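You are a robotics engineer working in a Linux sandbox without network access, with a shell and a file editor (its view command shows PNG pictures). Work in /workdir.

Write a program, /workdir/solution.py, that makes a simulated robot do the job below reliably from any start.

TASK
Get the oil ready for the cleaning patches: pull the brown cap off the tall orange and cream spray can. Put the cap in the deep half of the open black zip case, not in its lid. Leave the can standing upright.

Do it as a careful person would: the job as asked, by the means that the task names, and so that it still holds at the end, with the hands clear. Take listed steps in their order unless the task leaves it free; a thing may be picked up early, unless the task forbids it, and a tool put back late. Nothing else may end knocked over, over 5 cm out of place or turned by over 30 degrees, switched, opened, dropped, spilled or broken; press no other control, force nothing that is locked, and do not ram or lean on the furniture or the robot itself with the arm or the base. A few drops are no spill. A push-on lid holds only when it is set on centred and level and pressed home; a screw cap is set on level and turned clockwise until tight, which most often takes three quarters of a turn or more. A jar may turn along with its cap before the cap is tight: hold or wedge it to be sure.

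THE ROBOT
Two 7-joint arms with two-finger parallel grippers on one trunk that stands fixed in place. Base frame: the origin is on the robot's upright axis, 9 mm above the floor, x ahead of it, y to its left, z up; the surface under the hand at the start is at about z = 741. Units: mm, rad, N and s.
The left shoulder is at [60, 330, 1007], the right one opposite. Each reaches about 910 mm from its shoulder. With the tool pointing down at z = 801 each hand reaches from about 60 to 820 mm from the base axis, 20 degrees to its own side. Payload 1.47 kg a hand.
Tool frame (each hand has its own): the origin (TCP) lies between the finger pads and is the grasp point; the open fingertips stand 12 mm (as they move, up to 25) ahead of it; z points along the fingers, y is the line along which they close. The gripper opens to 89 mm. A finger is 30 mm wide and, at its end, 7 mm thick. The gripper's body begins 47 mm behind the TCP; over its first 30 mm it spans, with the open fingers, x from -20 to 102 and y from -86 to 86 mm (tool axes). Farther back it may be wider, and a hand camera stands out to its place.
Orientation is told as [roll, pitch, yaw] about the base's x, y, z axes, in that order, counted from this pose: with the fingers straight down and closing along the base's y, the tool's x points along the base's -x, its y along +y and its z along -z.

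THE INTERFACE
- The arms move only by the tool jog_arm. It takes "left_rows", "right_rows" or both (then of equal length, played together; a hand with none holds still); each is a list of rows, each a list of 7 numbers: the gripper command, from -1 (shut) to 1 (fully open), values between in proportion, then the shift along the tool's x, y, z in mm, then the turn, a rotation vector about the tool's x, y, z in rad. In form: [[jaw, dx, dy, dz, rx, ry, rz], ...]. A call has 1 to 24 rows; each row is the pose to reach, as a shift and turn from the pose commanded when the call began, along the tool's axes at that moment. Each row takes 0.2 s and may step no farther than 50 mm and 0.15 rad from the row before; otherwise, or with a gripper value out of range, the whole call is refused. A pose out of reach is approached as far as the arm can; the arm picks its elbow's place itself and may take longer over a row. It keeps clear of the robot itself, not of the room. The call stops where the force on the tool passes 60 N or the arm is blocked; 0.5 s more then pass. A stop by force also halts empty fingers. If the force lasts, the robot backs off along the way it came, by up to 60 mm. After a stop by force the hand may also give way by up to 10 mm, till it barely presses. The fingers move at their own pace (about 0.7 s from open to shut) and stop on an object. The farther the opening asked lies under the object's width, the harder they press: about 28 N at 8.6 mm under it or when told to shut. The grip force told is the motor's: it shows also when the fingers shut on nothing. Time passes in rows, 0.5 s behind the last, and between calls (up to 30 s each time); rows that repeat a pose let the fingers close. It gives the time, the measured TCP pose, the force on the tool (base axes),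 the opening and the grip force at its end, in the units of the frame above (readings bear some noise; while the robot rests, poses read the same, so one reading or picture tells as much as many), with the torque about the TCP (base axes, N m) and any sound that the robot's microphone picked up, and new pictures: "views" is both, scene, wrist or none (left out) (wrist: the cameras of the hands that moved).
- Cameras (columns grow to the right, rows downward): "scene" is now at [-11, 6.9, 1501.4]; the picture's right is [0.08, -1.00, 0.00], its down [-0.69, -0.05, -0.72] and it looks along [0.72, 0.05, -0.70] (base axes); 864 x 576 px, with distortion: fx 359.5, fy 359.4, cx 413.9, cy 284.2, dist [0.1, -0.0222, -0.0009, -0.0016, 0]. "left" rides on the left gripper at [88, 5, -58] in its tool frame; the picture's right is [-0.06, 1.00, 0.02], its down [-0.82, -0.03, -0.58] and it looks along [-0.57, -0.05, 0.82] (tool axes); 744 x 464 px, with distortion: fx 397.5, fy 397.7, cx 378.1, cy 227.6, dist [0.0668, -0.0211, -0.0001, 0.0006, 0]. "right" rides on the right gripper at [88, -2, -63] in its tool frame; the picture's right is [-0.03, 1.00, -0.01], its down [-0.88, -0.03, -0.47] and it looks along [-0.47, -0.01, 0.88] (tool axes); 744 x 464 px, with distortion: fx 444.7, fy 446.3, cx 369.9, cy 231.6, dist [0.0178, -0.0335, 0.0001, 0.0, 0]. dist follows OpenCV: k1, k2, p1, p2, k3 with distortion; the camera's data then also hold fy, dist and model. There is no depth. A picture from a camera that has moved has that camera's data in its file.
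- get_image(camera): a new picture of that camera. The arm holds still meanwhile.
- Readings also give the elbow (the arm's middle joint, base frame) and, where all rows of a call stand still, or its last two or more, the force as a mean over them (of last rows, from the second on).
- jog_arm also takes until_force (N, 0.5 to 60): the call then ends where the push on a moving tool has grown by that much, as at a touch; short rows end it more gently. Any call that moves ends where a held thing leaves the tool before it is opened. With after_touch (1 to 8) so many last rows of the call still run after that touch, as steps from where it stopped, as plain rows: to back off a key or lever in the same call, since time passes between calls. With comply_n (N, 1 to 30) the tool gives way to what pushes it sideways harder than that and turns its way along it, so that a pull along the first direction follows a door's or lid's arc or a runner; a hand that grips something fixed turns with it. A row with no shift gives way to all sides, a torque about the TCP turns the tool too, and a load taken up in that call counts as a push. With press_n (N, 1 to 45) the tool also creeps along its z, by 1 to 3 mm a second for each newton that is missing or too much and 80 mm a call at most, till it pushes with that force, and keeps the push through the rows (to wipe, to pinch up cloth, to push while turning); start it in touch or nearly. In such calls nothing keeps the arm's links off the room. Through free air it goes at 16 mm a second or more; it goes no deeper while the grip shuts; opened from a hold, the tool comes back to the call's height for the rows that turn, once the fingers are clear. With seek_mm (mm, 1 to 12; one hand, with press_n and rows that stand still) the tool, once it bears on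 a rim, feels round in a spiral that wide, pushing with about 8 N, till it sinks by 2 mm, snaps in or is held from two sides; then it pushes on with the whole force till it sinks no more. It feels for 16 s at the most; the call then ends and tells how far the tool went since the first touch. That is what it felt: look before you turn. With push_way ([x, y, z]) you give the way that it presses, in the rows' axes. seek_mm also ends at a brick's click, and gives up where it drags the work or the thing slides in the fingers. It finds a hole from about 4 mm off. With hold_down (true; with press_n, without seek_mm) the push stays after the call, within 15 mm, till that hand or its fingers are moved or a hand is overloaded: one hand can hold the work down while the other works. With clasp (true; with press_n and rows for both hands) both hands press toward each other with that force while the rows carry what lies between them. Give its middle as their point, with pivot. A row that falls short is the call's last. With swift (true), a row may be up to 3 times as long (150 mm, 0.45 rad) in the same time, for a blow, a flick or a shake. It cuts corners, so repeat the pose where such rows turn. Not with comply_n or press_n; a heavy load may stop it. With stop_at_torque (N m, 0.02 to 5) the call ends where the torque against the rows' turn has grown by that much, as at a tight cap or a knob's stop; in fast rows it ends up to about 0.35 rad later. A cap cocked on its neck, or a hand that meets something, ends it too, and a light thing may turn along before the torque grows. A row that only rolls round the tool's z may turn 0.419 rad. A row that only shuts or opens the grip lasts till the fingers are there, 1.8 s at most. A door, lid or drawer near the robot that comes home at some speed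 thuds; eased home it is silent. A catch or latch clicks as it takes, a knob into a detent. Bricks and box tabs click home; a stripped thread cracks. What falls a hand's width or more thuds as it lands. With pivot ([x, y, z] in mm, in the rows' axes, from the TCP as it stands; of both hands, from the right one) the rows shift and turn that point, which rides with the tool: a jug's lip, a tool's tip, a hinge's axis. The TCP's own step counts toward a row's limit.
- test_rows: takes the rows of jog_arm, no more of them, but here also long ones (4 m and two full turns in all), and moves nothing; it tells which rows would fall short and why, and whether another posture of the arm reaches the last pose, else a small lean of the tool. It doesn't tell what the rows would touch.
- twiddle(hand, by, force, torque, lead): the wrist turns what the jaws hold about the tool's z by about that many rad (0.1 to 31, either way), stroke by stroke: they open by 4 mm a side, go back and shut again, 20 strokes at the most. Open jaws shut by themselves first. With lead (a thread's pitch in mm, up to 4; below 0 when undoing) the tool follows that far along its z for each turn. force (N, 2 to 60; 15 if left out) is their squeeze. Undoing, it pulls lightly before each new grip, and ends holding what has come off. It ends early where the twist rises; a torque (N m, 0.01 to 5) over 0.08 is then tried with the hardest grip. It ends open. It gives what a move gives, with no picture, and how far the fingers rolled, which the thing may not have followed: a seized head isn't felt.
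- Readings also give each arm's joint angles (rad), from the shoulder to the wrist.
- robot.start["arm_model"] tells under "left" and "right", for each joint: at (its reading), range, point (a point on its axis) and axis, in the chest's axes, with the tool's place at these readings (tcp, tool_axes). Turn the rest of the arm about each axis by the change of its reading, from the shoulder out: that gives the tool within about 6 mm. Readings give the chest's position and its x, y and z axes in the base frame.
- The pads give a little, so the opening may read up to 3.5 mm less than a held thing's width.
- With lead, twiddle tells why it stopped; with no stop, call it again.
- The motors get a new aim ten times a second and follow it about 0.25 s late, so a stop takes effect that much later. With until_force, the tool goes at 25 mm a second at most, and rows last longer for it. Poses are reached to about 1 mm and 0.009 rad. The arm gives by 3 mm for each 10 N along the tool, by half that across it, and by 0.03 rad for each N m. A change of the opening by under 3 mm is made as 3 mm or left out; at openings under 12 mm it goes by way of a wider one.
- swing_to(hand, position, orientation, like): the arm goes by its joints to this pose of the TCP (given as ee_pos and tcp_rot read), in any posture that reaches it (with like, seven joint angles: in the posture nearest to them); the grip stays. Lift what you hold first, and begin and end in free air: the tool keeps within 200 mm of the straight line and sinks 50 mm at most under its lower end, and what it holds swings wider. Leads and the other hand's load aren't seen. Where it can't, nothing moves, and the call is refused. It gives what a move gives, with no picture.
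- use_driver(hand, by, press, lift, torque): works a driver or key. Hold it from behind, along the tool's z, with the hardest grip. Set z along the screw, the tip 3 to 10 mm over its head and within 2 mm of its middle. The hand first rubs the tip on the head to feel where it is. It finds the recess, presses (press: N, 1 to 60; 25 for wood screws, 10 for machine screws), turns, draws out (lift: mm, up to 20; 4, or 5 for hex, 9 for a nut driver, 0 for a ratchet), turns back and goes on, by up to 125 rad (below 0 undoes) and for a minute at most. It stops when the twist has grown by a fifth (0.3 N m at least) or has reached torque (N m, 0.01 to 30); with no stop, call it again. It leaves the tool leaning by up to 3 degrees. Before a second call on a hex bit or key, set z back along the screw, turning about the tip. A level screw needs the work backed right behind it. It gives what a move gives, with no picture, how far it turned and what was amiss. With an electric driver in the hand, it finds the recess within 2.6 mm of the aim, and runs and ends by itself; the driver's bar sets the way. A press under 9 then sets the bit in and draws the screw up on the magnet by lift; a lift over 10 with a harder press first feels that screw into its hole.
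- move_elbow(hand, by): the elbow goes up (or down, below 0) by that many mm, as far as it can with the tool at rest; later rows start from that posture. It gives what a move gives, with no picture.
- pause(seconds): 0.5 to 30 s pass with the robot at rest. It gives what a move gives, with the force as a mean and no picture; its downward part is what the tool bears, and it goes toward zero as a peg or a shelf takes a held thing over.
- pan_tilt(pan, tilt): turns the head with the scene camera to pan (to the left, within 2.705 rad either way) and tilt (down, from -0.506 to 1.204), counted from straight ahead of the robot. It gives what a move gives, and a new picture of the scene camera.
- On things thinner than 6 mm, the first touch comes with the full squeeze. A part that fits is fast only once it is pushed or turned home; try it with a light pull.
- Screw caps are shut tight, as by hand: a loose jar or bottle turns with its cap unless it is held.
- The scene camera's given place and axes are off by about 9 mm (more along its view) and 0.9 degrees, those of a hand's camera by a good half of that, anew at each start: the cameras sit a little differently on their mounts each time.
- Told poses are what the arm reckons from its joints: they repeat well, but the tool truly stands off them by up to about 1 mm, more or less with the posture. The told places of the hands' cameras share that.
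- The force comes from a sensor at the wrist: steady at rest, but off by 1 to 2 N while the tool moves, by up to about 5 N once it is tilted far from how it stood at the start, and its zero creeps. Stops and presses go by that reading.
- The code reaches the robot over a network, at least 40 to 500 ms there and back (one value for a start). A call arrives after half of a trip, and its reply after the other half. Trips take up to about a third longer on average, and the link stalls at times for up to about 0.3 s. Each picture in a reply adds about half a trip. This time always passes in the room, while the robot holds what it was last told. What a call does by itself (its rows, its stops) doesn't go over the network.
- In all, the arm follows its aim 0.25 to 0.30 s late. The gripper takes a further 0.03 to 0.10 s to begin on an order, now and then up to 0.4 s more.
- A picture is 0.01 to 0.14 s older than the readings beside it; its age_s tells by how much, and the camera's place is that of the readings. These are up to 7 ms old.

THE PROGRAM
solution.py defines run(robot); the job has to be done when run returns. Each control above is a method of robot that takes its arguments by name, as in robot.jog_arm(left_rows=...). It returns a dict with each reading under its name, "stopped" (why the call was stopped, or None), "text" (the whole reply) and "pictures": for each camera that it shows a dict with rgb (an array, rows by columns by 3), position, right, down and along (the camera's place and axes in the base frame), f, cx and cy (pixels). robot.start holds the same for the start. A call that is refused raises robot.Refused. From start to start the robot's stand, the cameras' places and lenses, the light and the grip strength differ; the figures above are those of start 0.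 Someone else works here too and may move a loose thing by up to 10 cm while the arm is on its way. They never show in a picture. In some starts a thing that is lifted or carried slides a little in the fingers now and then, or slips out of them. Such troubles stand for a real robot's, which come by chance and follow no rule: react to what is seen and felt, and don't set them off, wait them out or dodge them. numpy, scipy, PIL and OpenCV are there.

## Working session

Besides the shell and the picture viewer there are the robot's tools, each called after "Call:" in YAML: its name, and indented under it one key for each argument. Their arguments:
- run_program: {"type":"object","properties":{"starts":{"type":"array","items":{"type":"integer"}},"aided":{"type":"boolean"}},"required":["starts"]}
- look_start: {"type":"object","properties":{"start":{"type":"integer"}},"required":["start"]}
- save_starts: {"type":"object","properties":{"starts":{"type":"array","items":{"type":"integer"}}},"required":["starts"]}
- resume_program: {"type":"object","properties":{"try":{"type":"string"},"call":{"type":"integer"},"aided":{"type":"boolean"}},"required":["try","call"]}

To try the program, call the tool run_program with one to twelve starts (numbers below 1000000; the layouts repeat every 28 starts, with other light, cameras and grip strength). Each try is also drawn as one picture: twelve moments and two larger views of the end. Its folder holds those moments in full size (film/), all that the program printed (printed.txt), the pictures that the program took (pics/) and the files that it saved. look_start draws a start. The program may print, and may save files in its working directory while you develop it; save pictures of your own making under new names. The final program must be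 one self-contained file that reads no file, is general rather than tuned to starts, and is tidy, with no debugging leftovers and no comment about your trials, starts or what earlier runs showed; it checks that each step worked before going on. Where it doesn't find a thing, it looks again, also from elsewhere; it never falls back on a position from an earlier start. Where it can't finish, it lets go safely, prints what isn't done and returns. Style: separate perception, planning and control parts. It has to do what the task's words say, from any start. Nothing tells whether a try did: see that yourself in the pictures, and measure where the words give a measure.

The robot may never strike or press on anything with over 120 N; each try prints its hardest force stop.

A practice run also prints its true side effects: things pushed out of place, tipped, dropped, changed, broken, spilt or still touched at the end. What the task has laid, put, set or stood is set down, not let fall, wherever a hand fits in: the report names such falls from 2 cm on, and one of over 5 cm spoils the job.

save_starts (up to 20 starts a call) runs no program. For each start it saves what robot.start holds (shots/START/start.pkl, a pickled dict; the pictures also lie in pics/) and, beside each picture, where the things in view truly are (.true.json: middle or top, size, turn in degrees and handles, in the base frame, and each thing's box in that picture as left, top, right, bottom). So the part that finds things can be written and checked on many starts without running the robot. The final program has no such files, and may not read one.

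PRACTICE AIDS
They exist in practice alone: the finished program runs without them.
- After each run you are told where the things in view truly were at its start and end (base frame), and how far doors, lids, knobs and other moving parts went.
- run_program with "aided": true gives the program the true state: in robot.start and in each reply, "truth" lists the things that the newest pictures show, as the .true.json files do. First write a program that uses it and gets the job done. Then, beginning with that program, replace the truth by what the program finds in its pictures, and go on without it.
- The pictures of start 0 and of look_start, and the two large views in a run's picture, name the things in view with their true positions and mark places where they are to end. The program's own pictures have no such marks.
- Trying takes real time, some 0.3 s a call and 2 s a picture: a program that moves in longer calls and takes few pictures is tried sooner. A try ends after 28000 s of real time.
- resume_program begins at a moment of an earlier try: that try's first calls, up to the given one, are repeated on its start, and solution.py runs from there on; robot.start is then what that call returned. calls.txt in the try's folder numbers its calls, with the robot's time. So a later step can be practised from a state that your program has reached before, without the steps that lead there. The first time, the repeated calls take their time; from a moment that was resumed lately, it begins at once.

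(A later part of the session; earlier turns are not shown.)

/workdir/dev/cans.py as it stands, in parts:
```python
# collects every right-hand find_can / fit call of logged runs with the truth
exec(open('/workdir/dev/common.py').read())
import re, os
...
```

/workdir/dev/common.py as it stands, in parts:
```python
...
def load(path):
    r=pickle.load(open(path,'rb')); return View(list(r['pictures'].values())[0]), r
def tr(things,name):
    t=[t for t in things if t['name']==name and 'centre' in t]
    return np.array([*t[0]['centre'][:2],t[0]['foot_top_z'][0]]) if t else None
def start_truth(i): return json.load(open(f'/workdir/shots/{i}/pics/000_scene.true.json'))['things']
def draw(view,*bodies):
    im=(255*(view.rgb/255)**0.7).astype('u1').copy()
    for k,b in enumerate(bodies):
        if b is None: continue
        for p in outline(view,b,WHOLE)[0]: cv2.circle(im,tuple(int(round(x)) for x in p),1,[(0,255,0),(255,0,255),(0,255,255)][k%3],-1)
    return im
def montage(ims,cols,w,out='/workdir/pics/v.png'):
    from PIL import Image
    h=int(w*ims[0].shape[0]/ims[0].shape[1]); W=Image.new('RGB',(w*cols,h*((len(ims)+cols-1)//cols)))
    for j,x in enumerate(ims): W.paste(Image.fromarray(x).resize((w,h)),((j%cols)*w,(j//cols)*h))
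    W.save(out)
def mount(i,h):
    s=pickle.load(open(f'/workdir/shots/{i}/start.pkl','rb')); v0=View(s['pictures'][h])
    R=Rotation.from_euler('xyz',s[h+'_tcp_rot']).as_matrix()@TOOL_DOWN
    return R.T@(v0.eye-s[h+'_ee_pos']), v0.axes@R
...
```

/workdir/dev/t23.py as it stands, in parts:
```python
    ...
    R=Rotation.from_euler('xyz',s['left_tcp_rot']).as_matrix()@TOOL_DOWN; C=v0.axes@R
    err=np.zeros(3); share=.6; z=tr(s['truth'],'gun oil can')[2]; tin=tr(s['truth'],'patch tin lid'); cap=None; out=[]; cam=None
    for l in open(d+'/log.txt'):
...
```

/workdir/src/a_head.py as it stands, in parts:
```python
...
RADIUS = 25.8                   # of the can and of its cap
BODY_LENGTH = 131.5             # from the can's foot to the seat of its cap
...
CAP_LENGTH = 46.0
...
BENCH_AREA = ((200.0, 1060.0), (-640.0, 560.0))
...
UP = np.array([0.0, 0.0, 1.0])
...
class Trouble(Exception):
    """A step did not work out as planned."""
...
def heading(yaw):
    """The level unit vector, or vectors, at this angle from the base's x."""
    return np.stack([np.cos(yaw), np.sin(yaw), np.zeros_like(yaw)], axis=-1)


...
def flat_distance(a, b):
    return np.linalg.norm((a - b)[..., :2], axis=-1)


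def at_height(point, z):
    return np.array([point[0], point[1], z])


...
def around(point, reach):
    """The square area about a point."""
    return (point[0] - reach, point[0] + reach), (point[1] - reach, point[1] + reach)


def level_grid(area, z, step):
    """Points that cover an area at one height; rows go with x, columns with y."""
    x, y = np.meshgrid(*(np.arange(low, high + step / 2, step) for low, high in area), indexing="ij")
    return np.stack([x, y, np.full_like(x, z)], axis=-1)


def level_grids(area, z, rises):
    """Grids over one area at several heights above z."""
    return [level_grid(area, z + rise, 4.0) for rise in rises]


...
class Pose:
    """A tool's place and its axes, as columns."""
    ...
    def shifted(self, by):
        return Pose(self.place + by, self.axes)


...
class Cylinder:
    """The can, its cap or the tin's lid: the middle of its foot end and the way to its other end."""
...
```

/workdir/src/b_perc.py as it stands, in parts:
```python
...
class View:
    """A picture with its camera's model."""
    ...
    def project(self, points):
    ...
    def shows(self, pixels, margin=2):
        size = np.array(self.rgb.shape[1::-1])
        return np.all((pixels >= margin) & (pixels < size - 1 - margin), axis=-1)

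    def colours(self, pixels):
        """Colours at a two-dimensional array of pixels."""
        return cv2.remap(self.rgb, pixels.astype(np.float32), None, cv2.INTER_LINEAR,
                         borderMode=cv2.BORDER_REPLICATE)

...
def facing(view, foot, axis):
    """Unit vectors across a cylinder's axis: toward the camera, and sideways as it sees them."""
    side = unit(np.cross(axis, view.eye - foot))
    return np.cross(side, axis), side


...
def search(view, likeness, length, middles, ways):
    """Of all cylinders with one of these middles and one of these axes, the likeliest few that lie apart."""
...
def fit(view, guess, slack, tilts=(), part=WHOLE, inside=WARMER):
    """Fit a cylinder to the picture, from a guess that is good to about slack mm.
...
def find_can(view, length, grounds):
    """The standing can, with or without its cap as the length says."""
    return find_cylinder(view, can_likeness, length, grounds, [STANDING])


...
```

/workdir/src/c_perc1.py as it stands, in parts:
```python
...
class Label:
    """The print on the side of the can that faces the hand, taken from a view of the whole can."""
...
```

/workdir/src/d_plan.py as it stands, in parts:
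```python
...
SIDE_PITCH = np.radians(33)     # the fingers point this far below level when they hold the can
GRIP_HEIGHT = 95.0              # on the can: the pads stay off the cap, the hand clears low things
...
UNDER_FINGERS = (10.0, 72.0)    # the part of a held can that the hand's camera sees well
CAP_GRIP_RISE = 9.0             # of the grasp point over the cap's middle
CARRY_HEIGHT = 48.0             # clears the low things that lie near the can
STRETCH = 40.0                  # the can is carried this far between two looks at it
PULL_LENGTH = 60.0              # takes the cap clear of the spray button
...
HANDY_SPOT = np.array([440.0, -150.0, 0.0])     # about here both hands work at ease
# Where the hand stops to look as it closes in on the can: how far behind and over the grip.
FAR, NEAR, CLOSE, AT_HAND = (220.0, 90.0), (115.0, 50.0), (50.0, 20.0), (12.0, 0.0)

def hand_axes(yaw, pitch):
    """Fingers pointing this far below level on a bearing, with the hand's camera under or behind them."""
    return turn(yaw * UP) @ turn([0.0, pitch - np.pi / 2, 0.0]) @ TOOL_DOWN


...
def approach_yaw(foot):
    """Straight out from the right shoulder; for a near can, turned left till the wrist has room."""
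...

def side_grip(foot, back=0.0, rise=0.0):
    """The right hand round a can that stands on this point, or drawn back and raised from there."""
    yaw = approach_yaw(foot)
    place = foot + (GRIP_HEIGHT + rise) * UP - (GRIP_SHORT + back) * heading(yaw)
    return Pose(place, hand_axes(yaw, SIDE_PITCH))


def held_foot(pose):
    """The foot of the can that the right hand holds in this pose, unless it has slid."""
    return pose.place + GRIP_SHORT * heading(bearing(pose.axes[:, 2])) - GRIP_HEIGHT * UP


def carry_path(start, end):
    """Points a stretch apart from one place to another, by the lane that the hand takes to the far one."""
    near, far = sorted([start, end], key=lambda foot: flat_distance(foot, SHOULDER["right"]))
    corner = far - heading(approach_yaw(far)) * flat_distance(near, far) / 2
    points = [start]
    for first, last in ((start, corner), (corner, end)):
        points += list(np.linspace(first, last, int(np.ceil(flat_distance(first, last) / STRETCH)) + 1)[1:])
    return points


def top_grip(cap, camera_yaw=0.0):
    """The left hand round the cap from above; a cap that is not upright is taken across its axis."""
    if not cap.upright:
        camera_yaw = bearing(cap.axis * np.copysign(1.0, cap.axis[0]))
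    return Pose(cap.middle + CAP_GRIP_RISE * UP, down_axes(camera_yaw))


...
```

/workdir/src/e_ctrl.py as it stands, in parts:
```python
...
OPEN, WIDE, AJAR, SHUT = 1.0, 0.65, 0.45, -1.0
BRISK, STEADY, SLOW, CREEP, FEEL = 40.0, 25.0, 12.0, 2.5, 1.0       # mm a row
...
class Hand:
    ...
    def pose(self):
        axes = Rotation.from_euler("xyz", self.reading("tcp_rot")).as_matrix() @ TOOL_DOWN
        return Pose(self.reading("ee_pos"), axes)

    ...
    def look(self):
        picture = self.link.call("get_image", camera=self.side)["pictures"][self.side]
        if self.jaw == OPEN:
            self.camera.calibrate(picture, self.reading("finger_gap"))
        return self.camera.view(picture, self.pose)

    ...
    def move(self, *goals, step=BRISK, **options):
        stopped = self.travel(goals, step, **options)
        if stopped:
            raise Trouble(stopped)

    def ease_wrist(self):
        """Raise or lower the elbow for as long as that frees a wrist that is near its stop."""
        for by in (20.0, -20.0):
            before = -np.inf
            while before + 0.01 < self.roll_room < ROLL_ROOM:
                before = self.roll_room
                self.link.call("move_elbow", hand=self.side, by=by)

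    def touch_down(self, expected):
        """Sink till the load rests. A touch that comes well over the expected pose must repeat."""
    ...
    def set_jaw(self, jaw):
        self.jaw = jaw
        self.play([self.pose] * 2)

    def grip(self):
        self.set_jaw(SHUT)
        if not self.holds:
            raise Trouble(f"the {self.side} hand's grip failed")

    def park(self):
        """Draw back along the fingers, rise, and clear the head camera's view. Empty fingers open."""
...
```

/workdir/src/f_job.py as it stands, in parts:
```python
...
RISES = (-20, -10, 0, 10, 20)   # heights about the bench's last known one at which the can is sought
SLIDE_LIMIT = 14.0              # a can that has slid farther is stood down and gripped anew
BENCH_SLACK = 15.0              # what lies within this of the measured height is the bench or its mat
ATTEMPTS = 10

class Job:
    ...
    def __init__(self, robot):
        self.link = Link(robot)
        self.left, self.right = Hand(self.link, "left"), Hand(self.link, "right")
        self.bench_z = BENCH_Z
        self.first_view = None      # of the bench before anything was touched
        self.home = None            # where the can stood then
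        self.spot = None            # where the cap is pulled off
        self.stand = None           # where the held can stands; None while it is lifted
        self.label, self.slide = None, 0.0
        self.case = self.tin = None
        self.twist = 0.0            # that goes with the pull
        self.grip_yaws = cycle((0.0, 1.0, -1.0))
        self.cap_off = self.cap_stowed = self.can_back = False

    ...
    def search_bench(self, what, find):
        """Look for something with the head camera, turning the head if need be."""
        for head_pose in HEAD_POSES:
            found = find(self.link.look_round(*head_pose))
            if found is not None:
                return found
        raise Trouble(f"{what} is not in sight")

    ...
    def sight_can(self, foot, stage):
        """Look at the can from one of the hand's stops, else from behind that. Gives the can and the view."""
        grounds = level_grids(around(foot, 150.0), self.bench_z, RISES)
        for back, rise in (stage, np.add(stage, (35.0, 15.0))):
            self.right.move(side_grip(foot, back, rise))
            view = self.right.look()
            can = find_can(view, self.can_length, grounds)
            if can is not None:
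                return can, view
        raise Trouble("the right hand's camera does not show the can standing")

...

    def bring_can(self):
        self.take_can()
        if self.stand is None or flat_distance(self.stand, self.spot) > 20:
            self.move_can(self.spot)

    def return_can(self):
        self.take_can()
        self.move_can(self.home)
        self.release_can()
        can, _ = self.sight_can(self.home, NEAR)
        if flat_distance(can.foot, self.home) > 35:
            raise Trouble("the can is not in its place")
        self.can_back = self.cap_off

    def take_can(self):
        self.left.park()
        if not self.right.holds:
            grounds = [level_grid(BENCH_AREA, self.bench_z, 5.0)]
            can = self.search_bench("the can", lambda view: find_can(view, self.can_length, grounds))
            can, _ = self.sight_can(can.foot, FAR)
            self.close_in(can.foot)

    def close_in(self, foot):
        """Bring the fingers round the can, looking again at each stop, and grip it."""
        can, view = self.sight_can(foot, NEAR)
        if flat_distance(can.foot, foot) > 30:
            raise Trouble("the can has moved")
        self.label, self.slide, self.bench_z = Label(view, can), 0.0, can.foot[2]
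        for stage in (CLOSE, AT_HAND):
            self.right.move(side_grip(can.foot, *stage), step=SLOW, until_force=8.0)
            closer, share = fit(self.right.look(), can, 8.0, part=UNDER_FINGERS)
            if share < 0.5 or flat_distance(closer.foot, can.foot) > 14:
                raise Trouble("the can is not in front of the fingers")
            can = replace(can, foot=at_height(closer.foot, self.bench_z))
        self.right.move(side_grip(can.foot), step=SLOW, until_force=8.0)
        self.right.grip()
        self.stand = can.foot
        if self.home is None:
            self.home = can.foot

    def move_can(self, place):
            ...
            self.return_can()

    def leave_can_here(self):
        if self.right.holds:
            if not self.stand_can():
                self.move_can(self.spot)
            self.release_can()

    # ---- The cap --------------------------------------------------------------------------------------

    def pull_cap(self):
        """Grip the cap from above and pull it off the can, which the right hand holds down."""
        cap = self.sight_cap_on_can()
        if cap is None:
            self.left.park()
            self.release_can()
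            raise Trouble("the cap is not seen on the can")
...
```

View /workdir/pics/v.png

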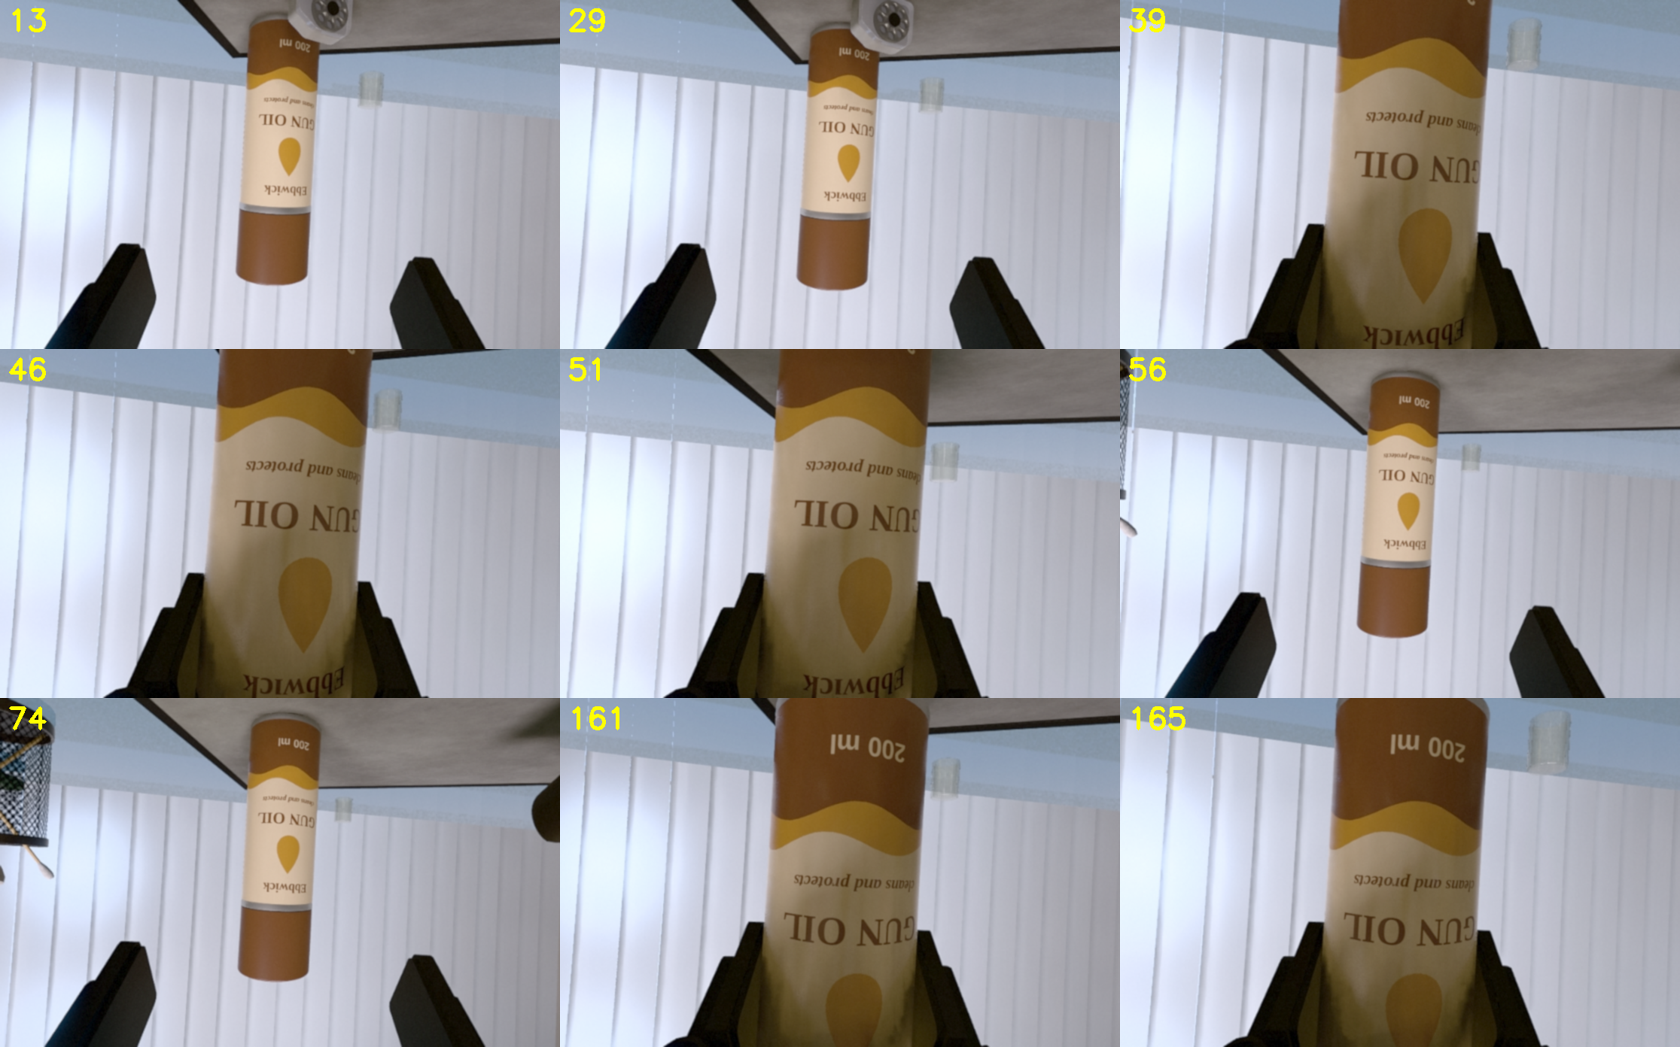

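```bash
cd /workdir && python - <<'E'
exec(open('dev/common.py').read())
ims=[]
for i in (0,1,4,7,10,11,14,15):
    s=pickle.load(open(f'shots/{i}/start.pkl','rb')); v=View(s['pictures']['scene'])
    can=tr(start_truth(i),'gun oil can')
    g=level_grid(((can[0]-560,can[0]+140),(can[1]-300,can[1]+300)),can[2],1.5)
    im=v.colours(v.project(g))[::-1,::-1]
    im=(255*(im/255)**0.7).astype('u1').copy()
    def px(p): return (int((can[1]+300-p[1])/1.5),int((can[0]+140-p[0])/1.5))
    cv2.circle(im,px(can),17,(0,255,0),1)
    for p in carry_path(at_height(can,0),np.array([424.,-160,0])): cv2.circle(im,px(p),2,(255,0,0),-1)
    cv2.putText(im,str(i),(10,30),0,1,(255,255,0),2)
    ims.append(im)
montage(ims,4,420)
E
```

```text
(no output)
```

View /workdir/pics/v.png

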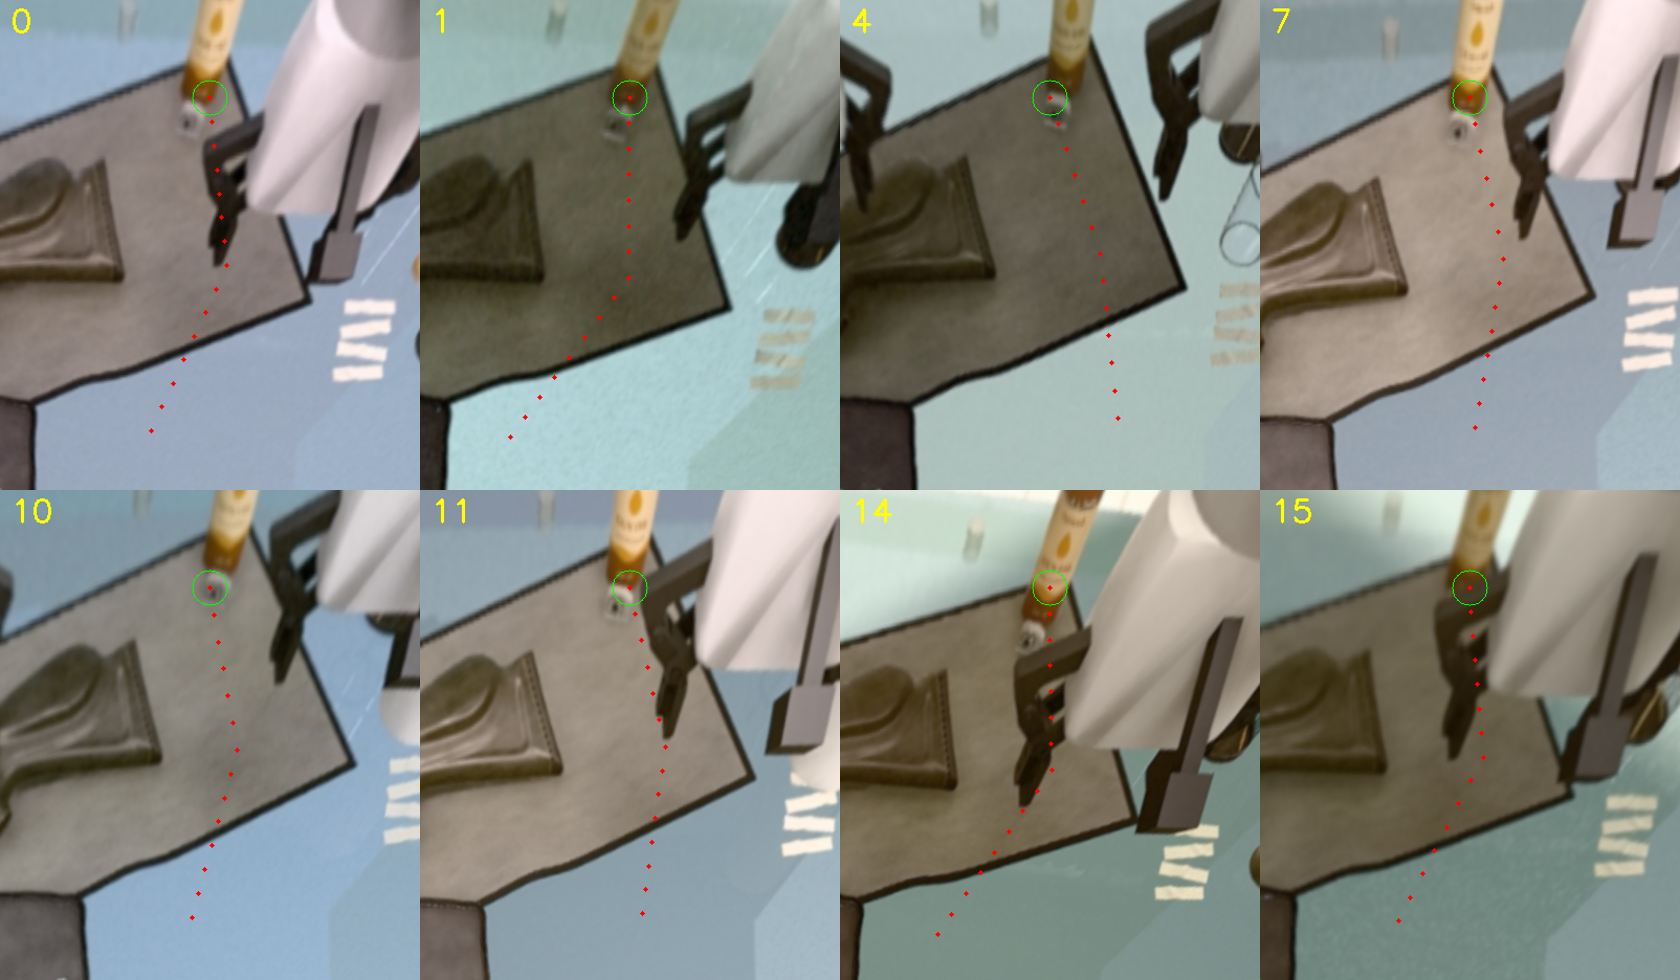

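```bash
cd /workdir
python - <<'E'
exec(open('dev/common.py').read())
import re,os
out=[]
for d in sorted(glob.glob('runs/00[89]_*')+glob.glob('runs/01*')):
    if not os.path.exists(d+'/log.txt'): continue
    L=open(d+'/log.txt').read()
    m=re.search(r'^(\d+) get_image +right',L,re.M)
    if not m: continue
    n=int(m.group(1)); v,r=load(f'{d}/p{n:03d}.pkl')
    can=tr(r.get('truth',[]),'gun oil can')
    mags=[t for t in r.get('truth',[]) if 'mag' in t['name']]
    if can is None: continue
    h=heading(approach_yaw(can)); l=np.cross(UP,h)
    s=''
    for t in mags:
        if 'centre' in t:
            dd=np.array(t['centre'])-can; s+=f" {t['name']} along {dd@h:.0f} left {dd@l:.0f} {t.get('size')} {t.get('turn')}"
    print(d,n,can,s); out.append((d,n))
pickle.dump(out,open('/tmp/far.pkl','wb'))
ims=[draw(load(f'{d}/p{n:03d}.pkl')[0])[::-1,::-1].copy() for d,n in out[:12]]
montage(ims,4,460)
E
```

```text
runs/008_start28 9 [ 901. -243.  745.]  empty rifle magazine along -52 left 19 [33.0, 26.0, 16.0] None
runs/008_start29 9 [ 910. -331.  745.]  empty rifle magazine along -53 left 16 [34.0, 27.0, 14.0] None
runs/008_start30 9 [ 915. -233.  759.]  empty rifle magazine along -51 left 23 [34.0, 26.0, 15.0] None
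runs/008_start31 9 [ 933. -218.  744.]  empty rifle magazine along -52 left 23 [38.0, 29.0, 15.0] None
runs/008_start32 9 [883. -62. 745.]  empty rifle magazine along -50 left 28 [33.0, 26.0, 14.0] None
runs/008_start33 9 [ 889. -284.  751.]  empty rifle magazine along -53 left 18 [38.0, 29.0, 16.0] None
runs/008_start34 9 [ 936. -269.  746.]  empty rifle magazine along -53 left 20 [36.0, 28.0, 15.0] None
runs/008_start35 9 [ 896. -152.  750.]  empty rifle magazine along -52 left 20 [38.0, 30.0, 14.0] None
runs/008_start36 9 [ 930. -255.  747.]  empty rifle magazine along -55 left 11 [35.0, 28.0, 16.0] None
runs/008_start37 9 [ 911. -215.  746.]  empty rifle magazine along -53 left 18 [39.0, 30.0, 15.0] None
runs/008_start38 9 [ 896. -185.  757.]  empty rifle magazine along -53 left 18 [33.0, 26.0, 14.0] None
runs/008_start39 9 [ 891. -142.  761.]  empty rifle magazine along -51 left 22 [35.0, 27.0, 14.0] None
runs/009_start28 10 [ 901. -243.  745.]  empty rifle magazine along -52 left 19 [33.0, 26.0, 16.0] None
runs/009_start29 10 [ 910. -331.  745.]  empty rifle magazine along -53 left 16 [34.0, 27.0, 14.0] None
runs/009_start30 10 [ 915. -233.  759.]  empty rifle magazine along -51 left 23 [34.0, 26.0, 15.0] None
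runs/009_start31 10 [ 933. -218.  744.]  empty rifle magazine along -52 left 23 [38.0, 29.0, 15.0] None
runs/009_start32 10 [883. -62. 745.]  empty rifle magazine along -50 left 28 [33.0, 26.0, 14.0] None
runs/009_start33 10 [ 889. -284.  751.]  empty rifle magazine along -53 left 18 [38.0, 29.0, 16.0] None
runs/010_start56 11 [ 901. -243.  745.]  empty rifle magazine along -52 left 19 [33.0, 26.0, 16.0] None
runs/010_start57 11 [ 910. -331.  745.]  empty rifle magazine along -53 left 16 [34.0, 27.0, 14.0] None
runs/010_start58 11 [ 915. -233.  759.]  empty rifle magazine along -51 left 23 [34.0, 26.0, 15.0] None
runs/010_start60 11 [883. -62. 745.]  empty rifle magazine along -50 left 28 [33.0, 26.0, 14.0] None
runs/010_start61 11 [ 889. -284.  751.]  empty rifle magazine along -53 left 18 [38.0, 29.0, 16.0] None
runs/010_start62 13 [ 936. -269.  746.]  empty rifle magazine along -53 left 20 [36.0, 28.0, 15.0] None
runs/010_start63 11 [ 896. -152.  750.]  empty rifle magazine along -52 left 20 [38.0, 30.0, 14.0] None
runs/012_start58 11 [ 915. -233.  759.]  empty rifle magazine along -51 left 23 [34.0, 26.0, 15.0] None
runs/012_start84 11 [ 901. -243.  745.]  empty rifle magazine along -52 left 19 [33.0, 26.0, 16.0] None
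runs/012_start85 11 [ 910. -331.  745.]  empty rifle magazine along -53 left 16 [34.0, 27.0, 14.0] None
runs/012_start87 11 [ 933. -218.  744.]  empty rifle magazine along -52 left 23 [38.0, 29.0, 15.0] None
runs/012_start89 11 [ 889. -284.  751.]  empty rifle magazine along -53 left 18 [38.0, 29.0, 16.0] None
runs/012_start90 11 [ 936. -269.  746.]  empty rifle magazine along -53 left 20 [36.0, 28.0, 15.0] None
runs/013_start85 11 [ 910. -331.  745.]  empty rifle magazine along -53 left 16 [34.0, 27.0, 14.0] None
runs/013_start89 11 [ 889. -284.  751.]  empty rifle magazine along -53 left 18 [38.0, 29.0, 16.0] None
runs/013_start91 11 [ 896. -152.  750.]  empty rifle magazine along -52 left 20 [38.0, 30.0, 14.0] None
runs/013_start92 11 [ 930. -255.  747.]  empty rifle magazine along -55 left 11 [35.0, 28.0, 16.0] None
runs/013_start93 11 [ 911. -215.  746.]  empty rifle magazine along -53 left 18 [39.0, 30.0, 15.0] None
runs/013_start94 11 [ 896. -185.  757.]  empty rifle magazine along -53 left 18 [33.0, 26.0, 14.0] None
```

View /workdir/pics/v.png

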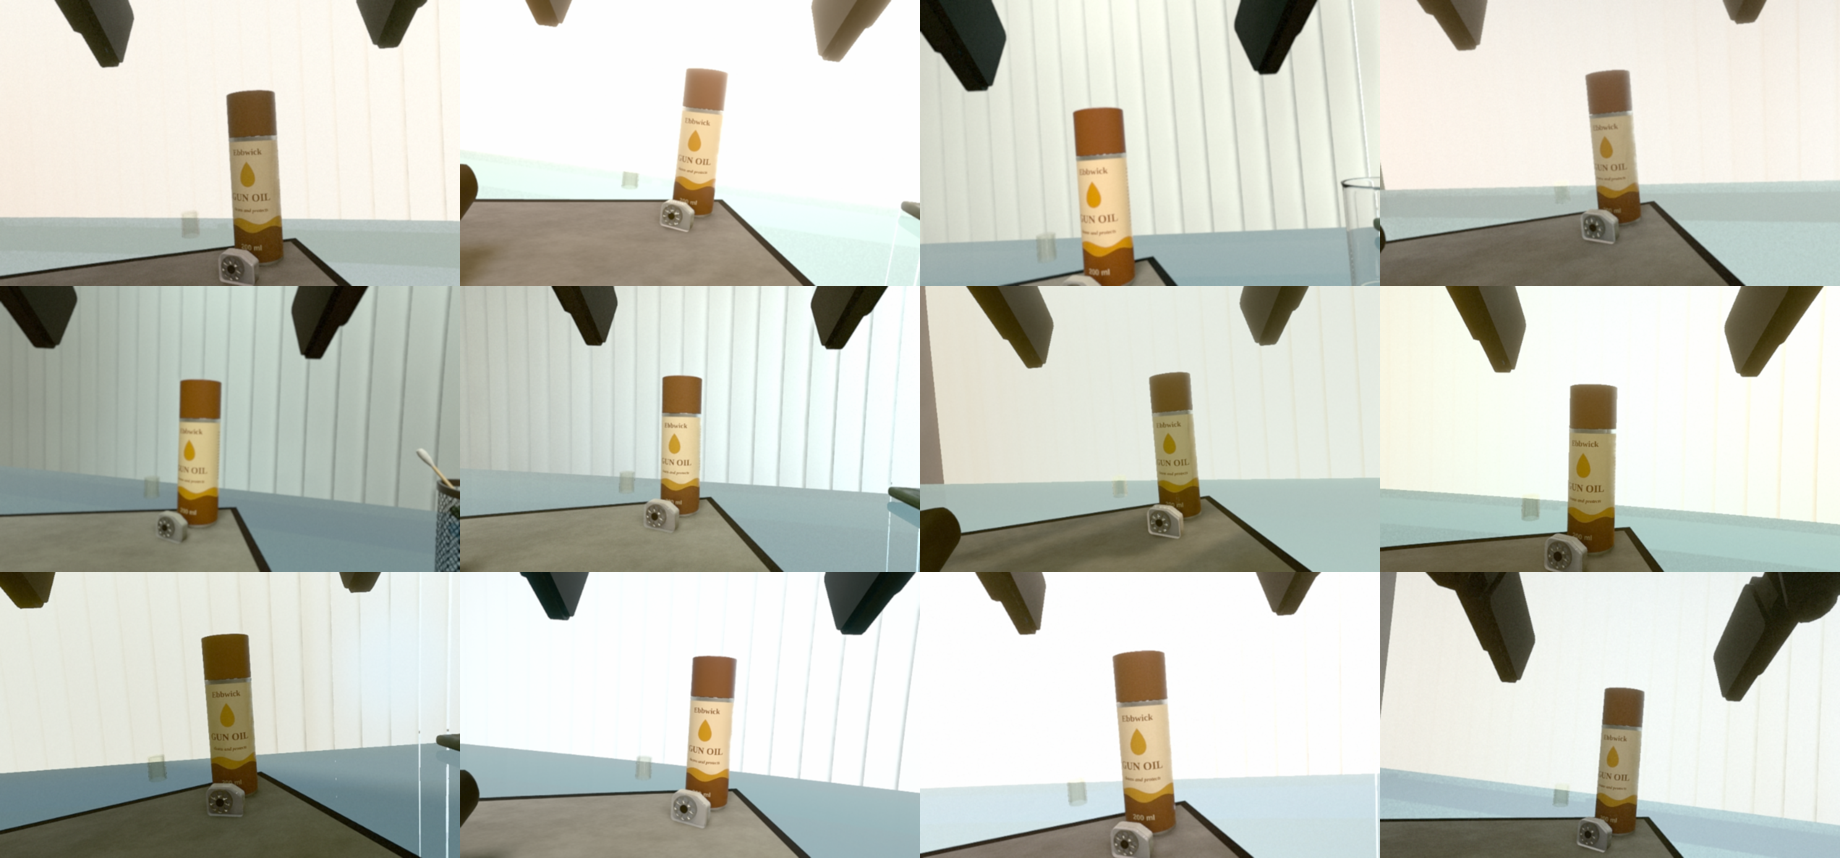

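```bash
cd /workdir
cat > dev/t30.py <<'E'
exec(open('/workdir/dev/common.py').read())
far=pickle.load(open('/tmp/far.pkl','rb'))
ims=[]
for d,n in far:
    v,r=load(f'{d}/p{n:03d}.pkl')
    t=tr(r['truth'],'gun oil can')
    can=find_can(v,BODY_LENGTH+CAP_LENGTH,level_grids(around(t,60),t[2],(0,)))
    grey=np.sqrt(v.rgb.mean(axis=-1))
    c=np.sqrt(np.maximum(cv2.cornerMinEigenVal(cv2.GaussianBlur(grey,(0,0),1.2),9),0))
    g=level_grid(around(can.foot,150),can.foot[2],2.0); px=v.project(g); seen=v.shows(px,8)
    m=cv2.remap(c,px.astype('f4'),None,cv2.INTER_LINEAR)*seen
    h=heading(approach_yaw(can.foot)); l=np.cross(UP,h)
    al=(g-can.foot)@h; le=(g-can.foot)@l
    mag=[x for x in r['truth'] if 'mag' in x['name']][0]; dd=np.array(mag['centre'])-t
    area=(al<-35)&(abs(le)<90)&seen
    ism=(al>-80)&(abs(le-dd@l)<32)
    print(d,f"mag {m[area&ism].max() if (area&ism).any() else 0:.3f} other {m[area&~ism].max() if (area&~ism).any() else 0:.3f} median {np.median(m[area]) if area.any() else 0:.3f} grey {np.median(cv2.remap(grey,px.astype('f4'),None,1)[area]) if area.any() else 0:.1f}")
    im=draw(v); im[c>0.06]=(im[c>0.06]*0.5+[127,0,0]).astype('u1')
    ims.append(im[::-1,::-1].copy())
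montage(ims[:12],4,460)
E
python dev/t30.py
```

```text
runs/008_start28 mag 0.683 other 0.124 median 0.044 grey 8.0
runs/008_start29 mag 1.086 other 0.176 median 0.029 grey 10.4
runs/008_start30 mag 0.000 other 0.000 median 0.000 grey 0.0
runs/008_start31 mag 0.767 other 0.142 median 0.041 grey 8.3
runs/008_start32 mag 0.661 other 0.075 median 0.029 grey 9.5
runs/008_start33 mag 0.771 other 0.100 median 0.037 grey 10.1
runs/008_start34 mag 0.756 other 0.123 median 0.032 grey 8.0
runs/008_start35 mag 0.535 other 0.082 median 0.043 grey 7.5
runs/008_start36 mag 0.678 other 0.100 median 0.037 grey 6.5
runs/008_start37 mag 0.879 other 0.054 median 0.028 grey 10.6
runs/008_start38 mag 0.790 other 0.093 median 0.042 grey 9.1
runs/008_start39 mag 0.563 other 0.134 median 0.052 grey 7.4
runs/009_start28 mag 0.794 other 0.112 median 0.045 grey 8.3
runs/009_start29 mag 0.769 other 0.063 median 0.027 grey 7.7
runs/009_start30 mag 0.000 other 0.000 median 0.000 grey 0.0
runs/009_start31 mag 0.678 other 0.113 median 0.043 grey 7.9
runs/009_start32 mag 0.632 other 0.075 median 0.028 grey 9.3
runs/009_start33 mag 0.759 other 0.090 median 0.037 grey 9.9
runs/010_start56 mag 0.984 other 0.079 median 0.031 grey 9.9
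runs/010_start57 mag 0.663 other 0.125 median 0.032 grey 8.2
runs/010_start58 mag 0.844 other 0.122 median 0.046 grey 9.3
runs/010_start60 mag 0.790 other 0.066 median 0.038 grey 8.2
runs/010_start61 mag 0.719 other 0.071 median 0.029 grey 8.5
runs/010_start62 mag 0.810 other 0.125 median 0.040 grey 6.4
runs/010_start63 mag 0.000 other 0.000 median 0.000 grey 0.0
runs/012_start58 mag 0.803 other 0.112 median 0.046 grey 9.3
runs/012_start84 mag 0.690 other 0.139 median 0.036 grey 6.9
runs/012_start85 mag 0.881 other 0.128 median 0.034 grey 6.6
runs/012_start87 mag 0.000 other 0.000 median 0.000 grey 0.0
runs/012_start89 mag 0.609 other 0.044 median 0.031 grey 6.4
runs/012_start90 mag 0.782 other 0.058 median 0.026 grey 10.0
runs/013_start85 mag 0.831 other 0.126 median 0.035 grey 6.6
runs/013_start89 mag 0.711 other 0.041 median 0.032 grey 6.5
runs/013_start91 mag 0.740 other 0.084 median 0.035 grey 8.6
runs/013_start92 mag 0.000 other 0.000 median 0.000 grey 0.0
runs/013_start93 mag 0.866 other 0.075 median 0.031 grey 10.5
runs/013_start94 mag 1.004 other 0.072 median 0.030 grey 10.5
```

View /workdir/pics/v.png

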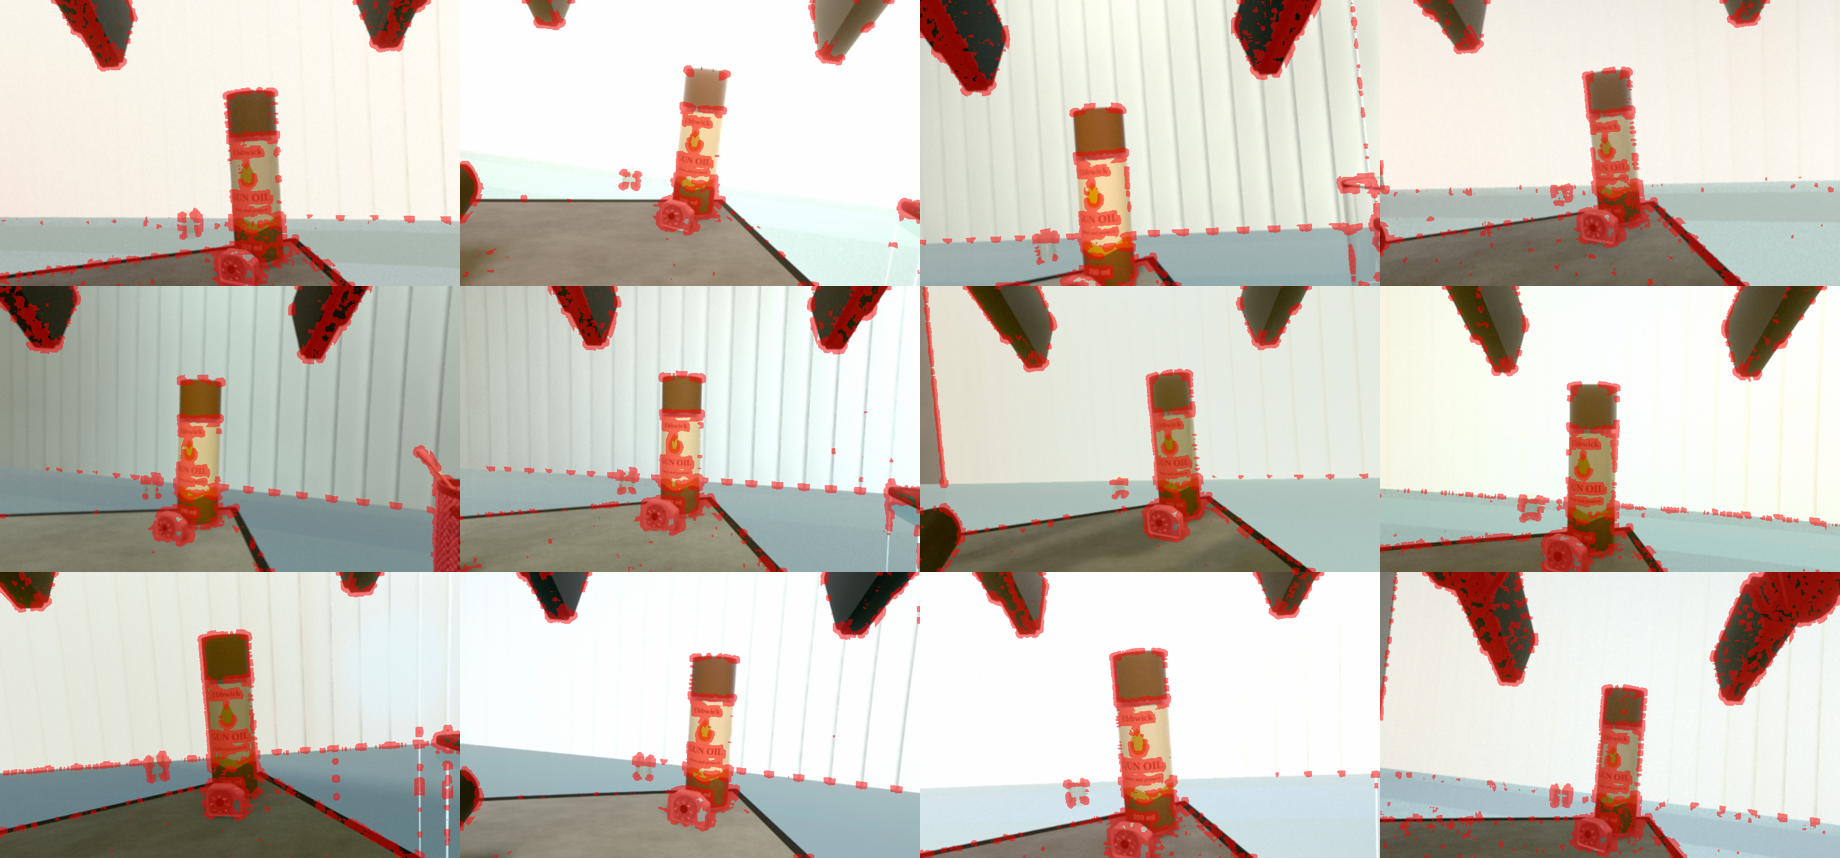

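```bash
cd /workdir && cp -r src /tmp/src_run013 && python - <<'E'
import re
def sub(path, old, new):
    s=open(path).read(); assert s.count(old)==1,(path,old,s.count(old)); open(path,'w').write(s.replace(old,new))

# perception
s=open('src/c_perc2.py').read().rstrip('\n')
s+='''


def small_things(view, can):
    """Points in front of the can where something lies. Straight lines, like the mat's hem, don't count."""
    front, _ = facing(view, can.foot, UP)
    grid = level_grid(around(can.foot, 150.0), can.foot[2], 3.0)
    pixels = view.project(grid)
    grey = cv2.GaussianBlur(np.sqrt(view.rgb.mean(axis=-1)), (0, 0), 1.2)
    corners = cv2.remap(cv2.cornerMinEigenVal(grey, 9), pixels.astype(np.float32), None, cv2.INTER_LINEAR)
    return grid[(corners > 0.05) & view.shows(pixels, margin=8) & ((grid - can.foot) @ front > RADIUS + 18)]


'''
open('src/c_perc2.py','w').write(s)

# planning
p='src/d_plan.py'
sub(p,"CARRY_HEIGHT = 48.0             # clears the low things that lie near the can","CARRY_HEIGHT = 38.0             # clears low things; a can that slips lands before it leaves the fingers")
sub(p,'''# Where the hand stops to look as it closes in on the can: how far behind and over the grip.
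FAR, NEAR, CLOSE, AT_HAND = (220.0, 90.0), (115.0, 50.0), (50.0, 20.0), (12.0, 0.0)''',
'''# Where the hand stops to look as it closes in on the can: how far behind and over the grip, and its dip.
FAR, NEAR, CLOSE, AT_HAND = (220.0, 90.0, 0.22), (115.0, 50.0, 0.0), (50.0, 20.0, 0.0), (12.0, 0.0, 0.0)''')
sub(p,'''def side_grip(foot, back=0.0, rise=0.0):
    """The right hand round a can that stands on this point, or drawn back and raised from there."""''',
'''def side_grip(foot, back=0.0, rise=0.0, dip=0.0):
    """The right hand round a can that stands on this point, or drawn back, raised and dipped from there."""''')
sub(p,"return Pose(place, hand_axes(yaw, SIDE_PITCH))","return Pose(place, hand_axes(yaw, SIDE_PITCH + dip))")
s=open(p).read(); a=s.index('def carry_path'); b=s.index('def top_grip')
s=s[:a]+'''def spaced(corners, step):
    """Points at most a step apart on the straight lines through some corners."""
    points = [corners[0]]
    for first, last in zip(corners, corners[1:]):
        points += list(np.linspace(first, last, int(flat_distance(first, last) / step) + 2)[1:])
    return np.array(points)


def plan_route(home, spot, things):
    """Stops from the can's place to the work spot: back along the hand's lane, skirting the things in it."""
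    back = -heading(approach_yaw(home))

    def corners(aside):
        detour = [home + along * back + aside * np.cross(UP, back) for along in (25.0, 65.0)]
        return [home, *detour, home + back * flat_distance(home, spot) / 2, spot]

    def mark(aside):
        room = flat_distance(spaced(corners(aside), 5.0)[:, None], things).min(initial=RADIUS + 10)
        return room - 0.2 * abs(aside)

    return spaced(corners(max(np.arange(-70.0, 71.0, 2.0), key=mark)), STRETCH)


def stops_ahead(route, point):
    """What is left of a route after the stop that is nearest to a point; its end in any case."""
    return route[min(flat_distance(route, point).argmin() + 1, len(route) - 1):]


'''+s[b:]
open(p,'w').write(s)
sub(p,"STRETCH = 40.0                  # the can is carried this far between two looks at it","STRETCH = 55.0                  # the can is carried this far at most between two looks at it")

# job
p='src/f_job.py'
sub(p,'''SLIDE_LIMIT = 14.0              # a can that has slid farther is stood down and gripped anew
BENCH_SLACK = 15.0              # what lies within this of the measured height is the bench or its mat
ATTEMPTS = 10''','''SLIDE_LIMIT = 12.0              # a can that has slid farther is stood down and gripped anew
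BENCH_SLACK = 9.0               # what lies within this of the measured height is the bench or its mat
LIFTS = 3                       # tries at one place for a grip that holds
ATTEMPTS = 10''')
sub(p,'''        self.home = None            # where the can stood then
        self.spot = None            # where the cap is pulled off
''','''        self.spot = None            # where the cap is pulled off
        self.route = None           # from where the can stood at first to that spot
        self.can_area = BENCH_AREA  # where the can may be
''')
sub(p,"for back, rise in (stage, np.add(stage, (35.0, 15.0))):\n            self.right.move(side_grip(foot, back, rise))",
      "for stop in (stage, np.add(stage, (35.0, 15.0, 0.0))):\n            self.right.move(side_grip(foot, *stop))")
s=open(p).read(); a=s.index('    def bring_can'); b=s.index('    # ---- The cap')
s=s[:a]+'''    def bring_can(self):
        self.take_can()
        if self.stand is None or flat_distance(self.stand, self.spot) > 20:
            self.move_can(self.route)

    def return_can(self):
        self.take_can()
        self.move_can(self.route[::-1])
        self.release_can()
        can, _ = self.sight_can(self.route[0], NEAR)
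        if flat_distance(can.foot, self.route[0]) > 35:
            raise Trouble("the can is not in its place")
        self.can_back = self.cap_off

    def take_can(self):
        self.left.park()
        if not self.right.holds:
            grounds = [level_grid(self.can_area, self.bench_z, 5.0)]
            can = self.search_bench("the can", lambda view: find_can(view, self.can_length, grounds))
            can, view = self.sight_can(can.foot, FAR)
            self.close_in(can.foot)
            if self.route is None:
                self.route = plan_route(self.stand, self.spot, small_things(view, can))

    def close_in(self, foot):
        """Bring the fingers round the can, looking again at each stop, and grip it."""
        can, view = self.sight_can(foot, NEAR)
        if flat_distance(can.foot, foot) > 30:
            raise Trouble("the can has moved")
        self.label, self.bench_z = Label(view, can), can.foot[2]
        foot = can.foot
        for stage in (CLOSE, AT_HAND):
            self.right.move(side_grip(foot, *stage), step=SLOW, until_force=8.0)
            foot = self.sight_can_at_hand(foot)
            if foot is None:
                raise Trouble("the can is not in front of the fingers")
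        self.grip_can(foot)

    def sight_can_at_hand(self, foot, slide=0.0):
        """The standing can's foot, measured from close by; None if it is not about where it is expected."""
        expected = Cylinder(foot, UP, self.can_length)
        can, share = fit(self.right.look(), expected, 8.0, part=np.add(UNDER_FINGERS, slide))
        return at_height(can.foot, foot[2]) if share > 0.5 and flat_distance(can.foot, foot) < 14 else None

    def grip_can(self, foot):
        self.right.move(side_grip(foot), step=SLOW, until_force=8.0)
        self.right.grip()
        self.stand, self.slide = foot, 0.0

    def move_can(self, route):
        """Carry the can to the end of a route and stand it there."""
        for stop in stops_ahead(route, held_foot(self.right.pose)):
            for _ in range(LIFTS):
                if self.stand is not None:
                    self.carry_can_to(self.stand)
            self.carry_can_to(stop)
        if self.stand is None and not self.stand_can():
            raise Trouble("something lies where the can is to stand")

    def carry_can_to(self, point):
        """Take the can over a point. If it has slipped, stand it there and slide the fingers back down it."""
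        self.hold_can_over(point, CARRY_HEIGHT + (self.slide if self.slide > SLIDE_LIMIT else 0.0))
        self.measure_slide()
        if self.slide > SLIDE_LIMIT and self.stand_can():
            print(f"The can has slipped by {self.slide:.0f} mm in the fingers; gripping it anew.")
            foot = self.sight_can_at_hand(self.stand, self.slide)
            if foot is None:
                self.close_in(self.release_can())
            else:
                self.right.set_jaw(AJAR)
                self.grip_can(foot)

    def hold_can_over(self, point, rise):
        self.stand, self.can_area = None, around(point, 200.0)
        self.right.move(side_grip(at_height(point, self.bench_z), rise=rise), step=SLOW)
        self.right.ease_wrist()

    def measure_slide(self):
        """See how far the can has slid down through the fingers. Gives whether the picture tells."""
        expected = Cylinder(held_foot(self.right.pose), UP, self.can_length)
        room_below = expected.foot[2] - self.bench_z + 2 * BENCH_SLACK
        slide = self.label.slide(self.right.look(), expected, UNDER_FINGERS, room_below)
        if slide is not None:
            self.slide = slide
        return slide is not None

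    def stand_can(self):
        """Lower the can till it rests, keeping hold; lift it again unless the bench bears it. Gives which."""
        self.right.touch_down(Pose(at_height(self.right.pose.place, self.bench_z + GRIP_HEIGHT + self.slide),
                                   self.right.pose.axes))
        foot = held_foot(self.right.pose)
        height = foot[2] - self.slide if self.measure_slide() else self.bench_z
        self.stand = at_height(foot, height)
        if height > self.bench_z + BENCH_SLACK:
            self.hold_can_over(foot, CARRY_HEIGHT + self.slide)
        return self.stand is not None

    def release_can(self):
        """Open by stages, so that the can settles between the fingers, and back off. Gives its place."""
        foot, self.stand = self.stand, None
        self.right.set_jaw(AJAR)
        self.right.set_jaw(OPEN)
        self.right.move(self.right.pose.shifted(-70.0 * self.right.pose.axes[:, 2]), step=SLOW)
        return foot

    def send_can_home(self):
        if self.right.holds:
            self.return_can()

    def leave_can_here(self):
        if self.right.holds:
            if not self.stand_can():
                self.move_can(self.route)
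            self.release_can()

'''+s[b:]
open(p,'w').write(s)
E
grep -n "height = foot" -B3 -A6 src/f_job.py; awk 'length>110{print FILENAME": "FNR}' src/*.py
```

```text
227-        self.right.touch_down(Pose(at_height(self.right.pose.place, self.bench_z + GRIP_HEIGHT + self.slide),
228-                                   self.right.pose.axes))
229-        foot = held_foot(self.right.pose)
230:        height = foot[2] - self.slide if self.measure_slide() else self.bench_z
231-        self.stand = at_height(foot, height)
232-        if height > self.bench_z + BENCH_SLACK:
233-            self.hold_can_over(foot, CARRY_HEIGHT + self.slide)
234-        return self.stand is not None
235-
236-    def release_can(self):
```

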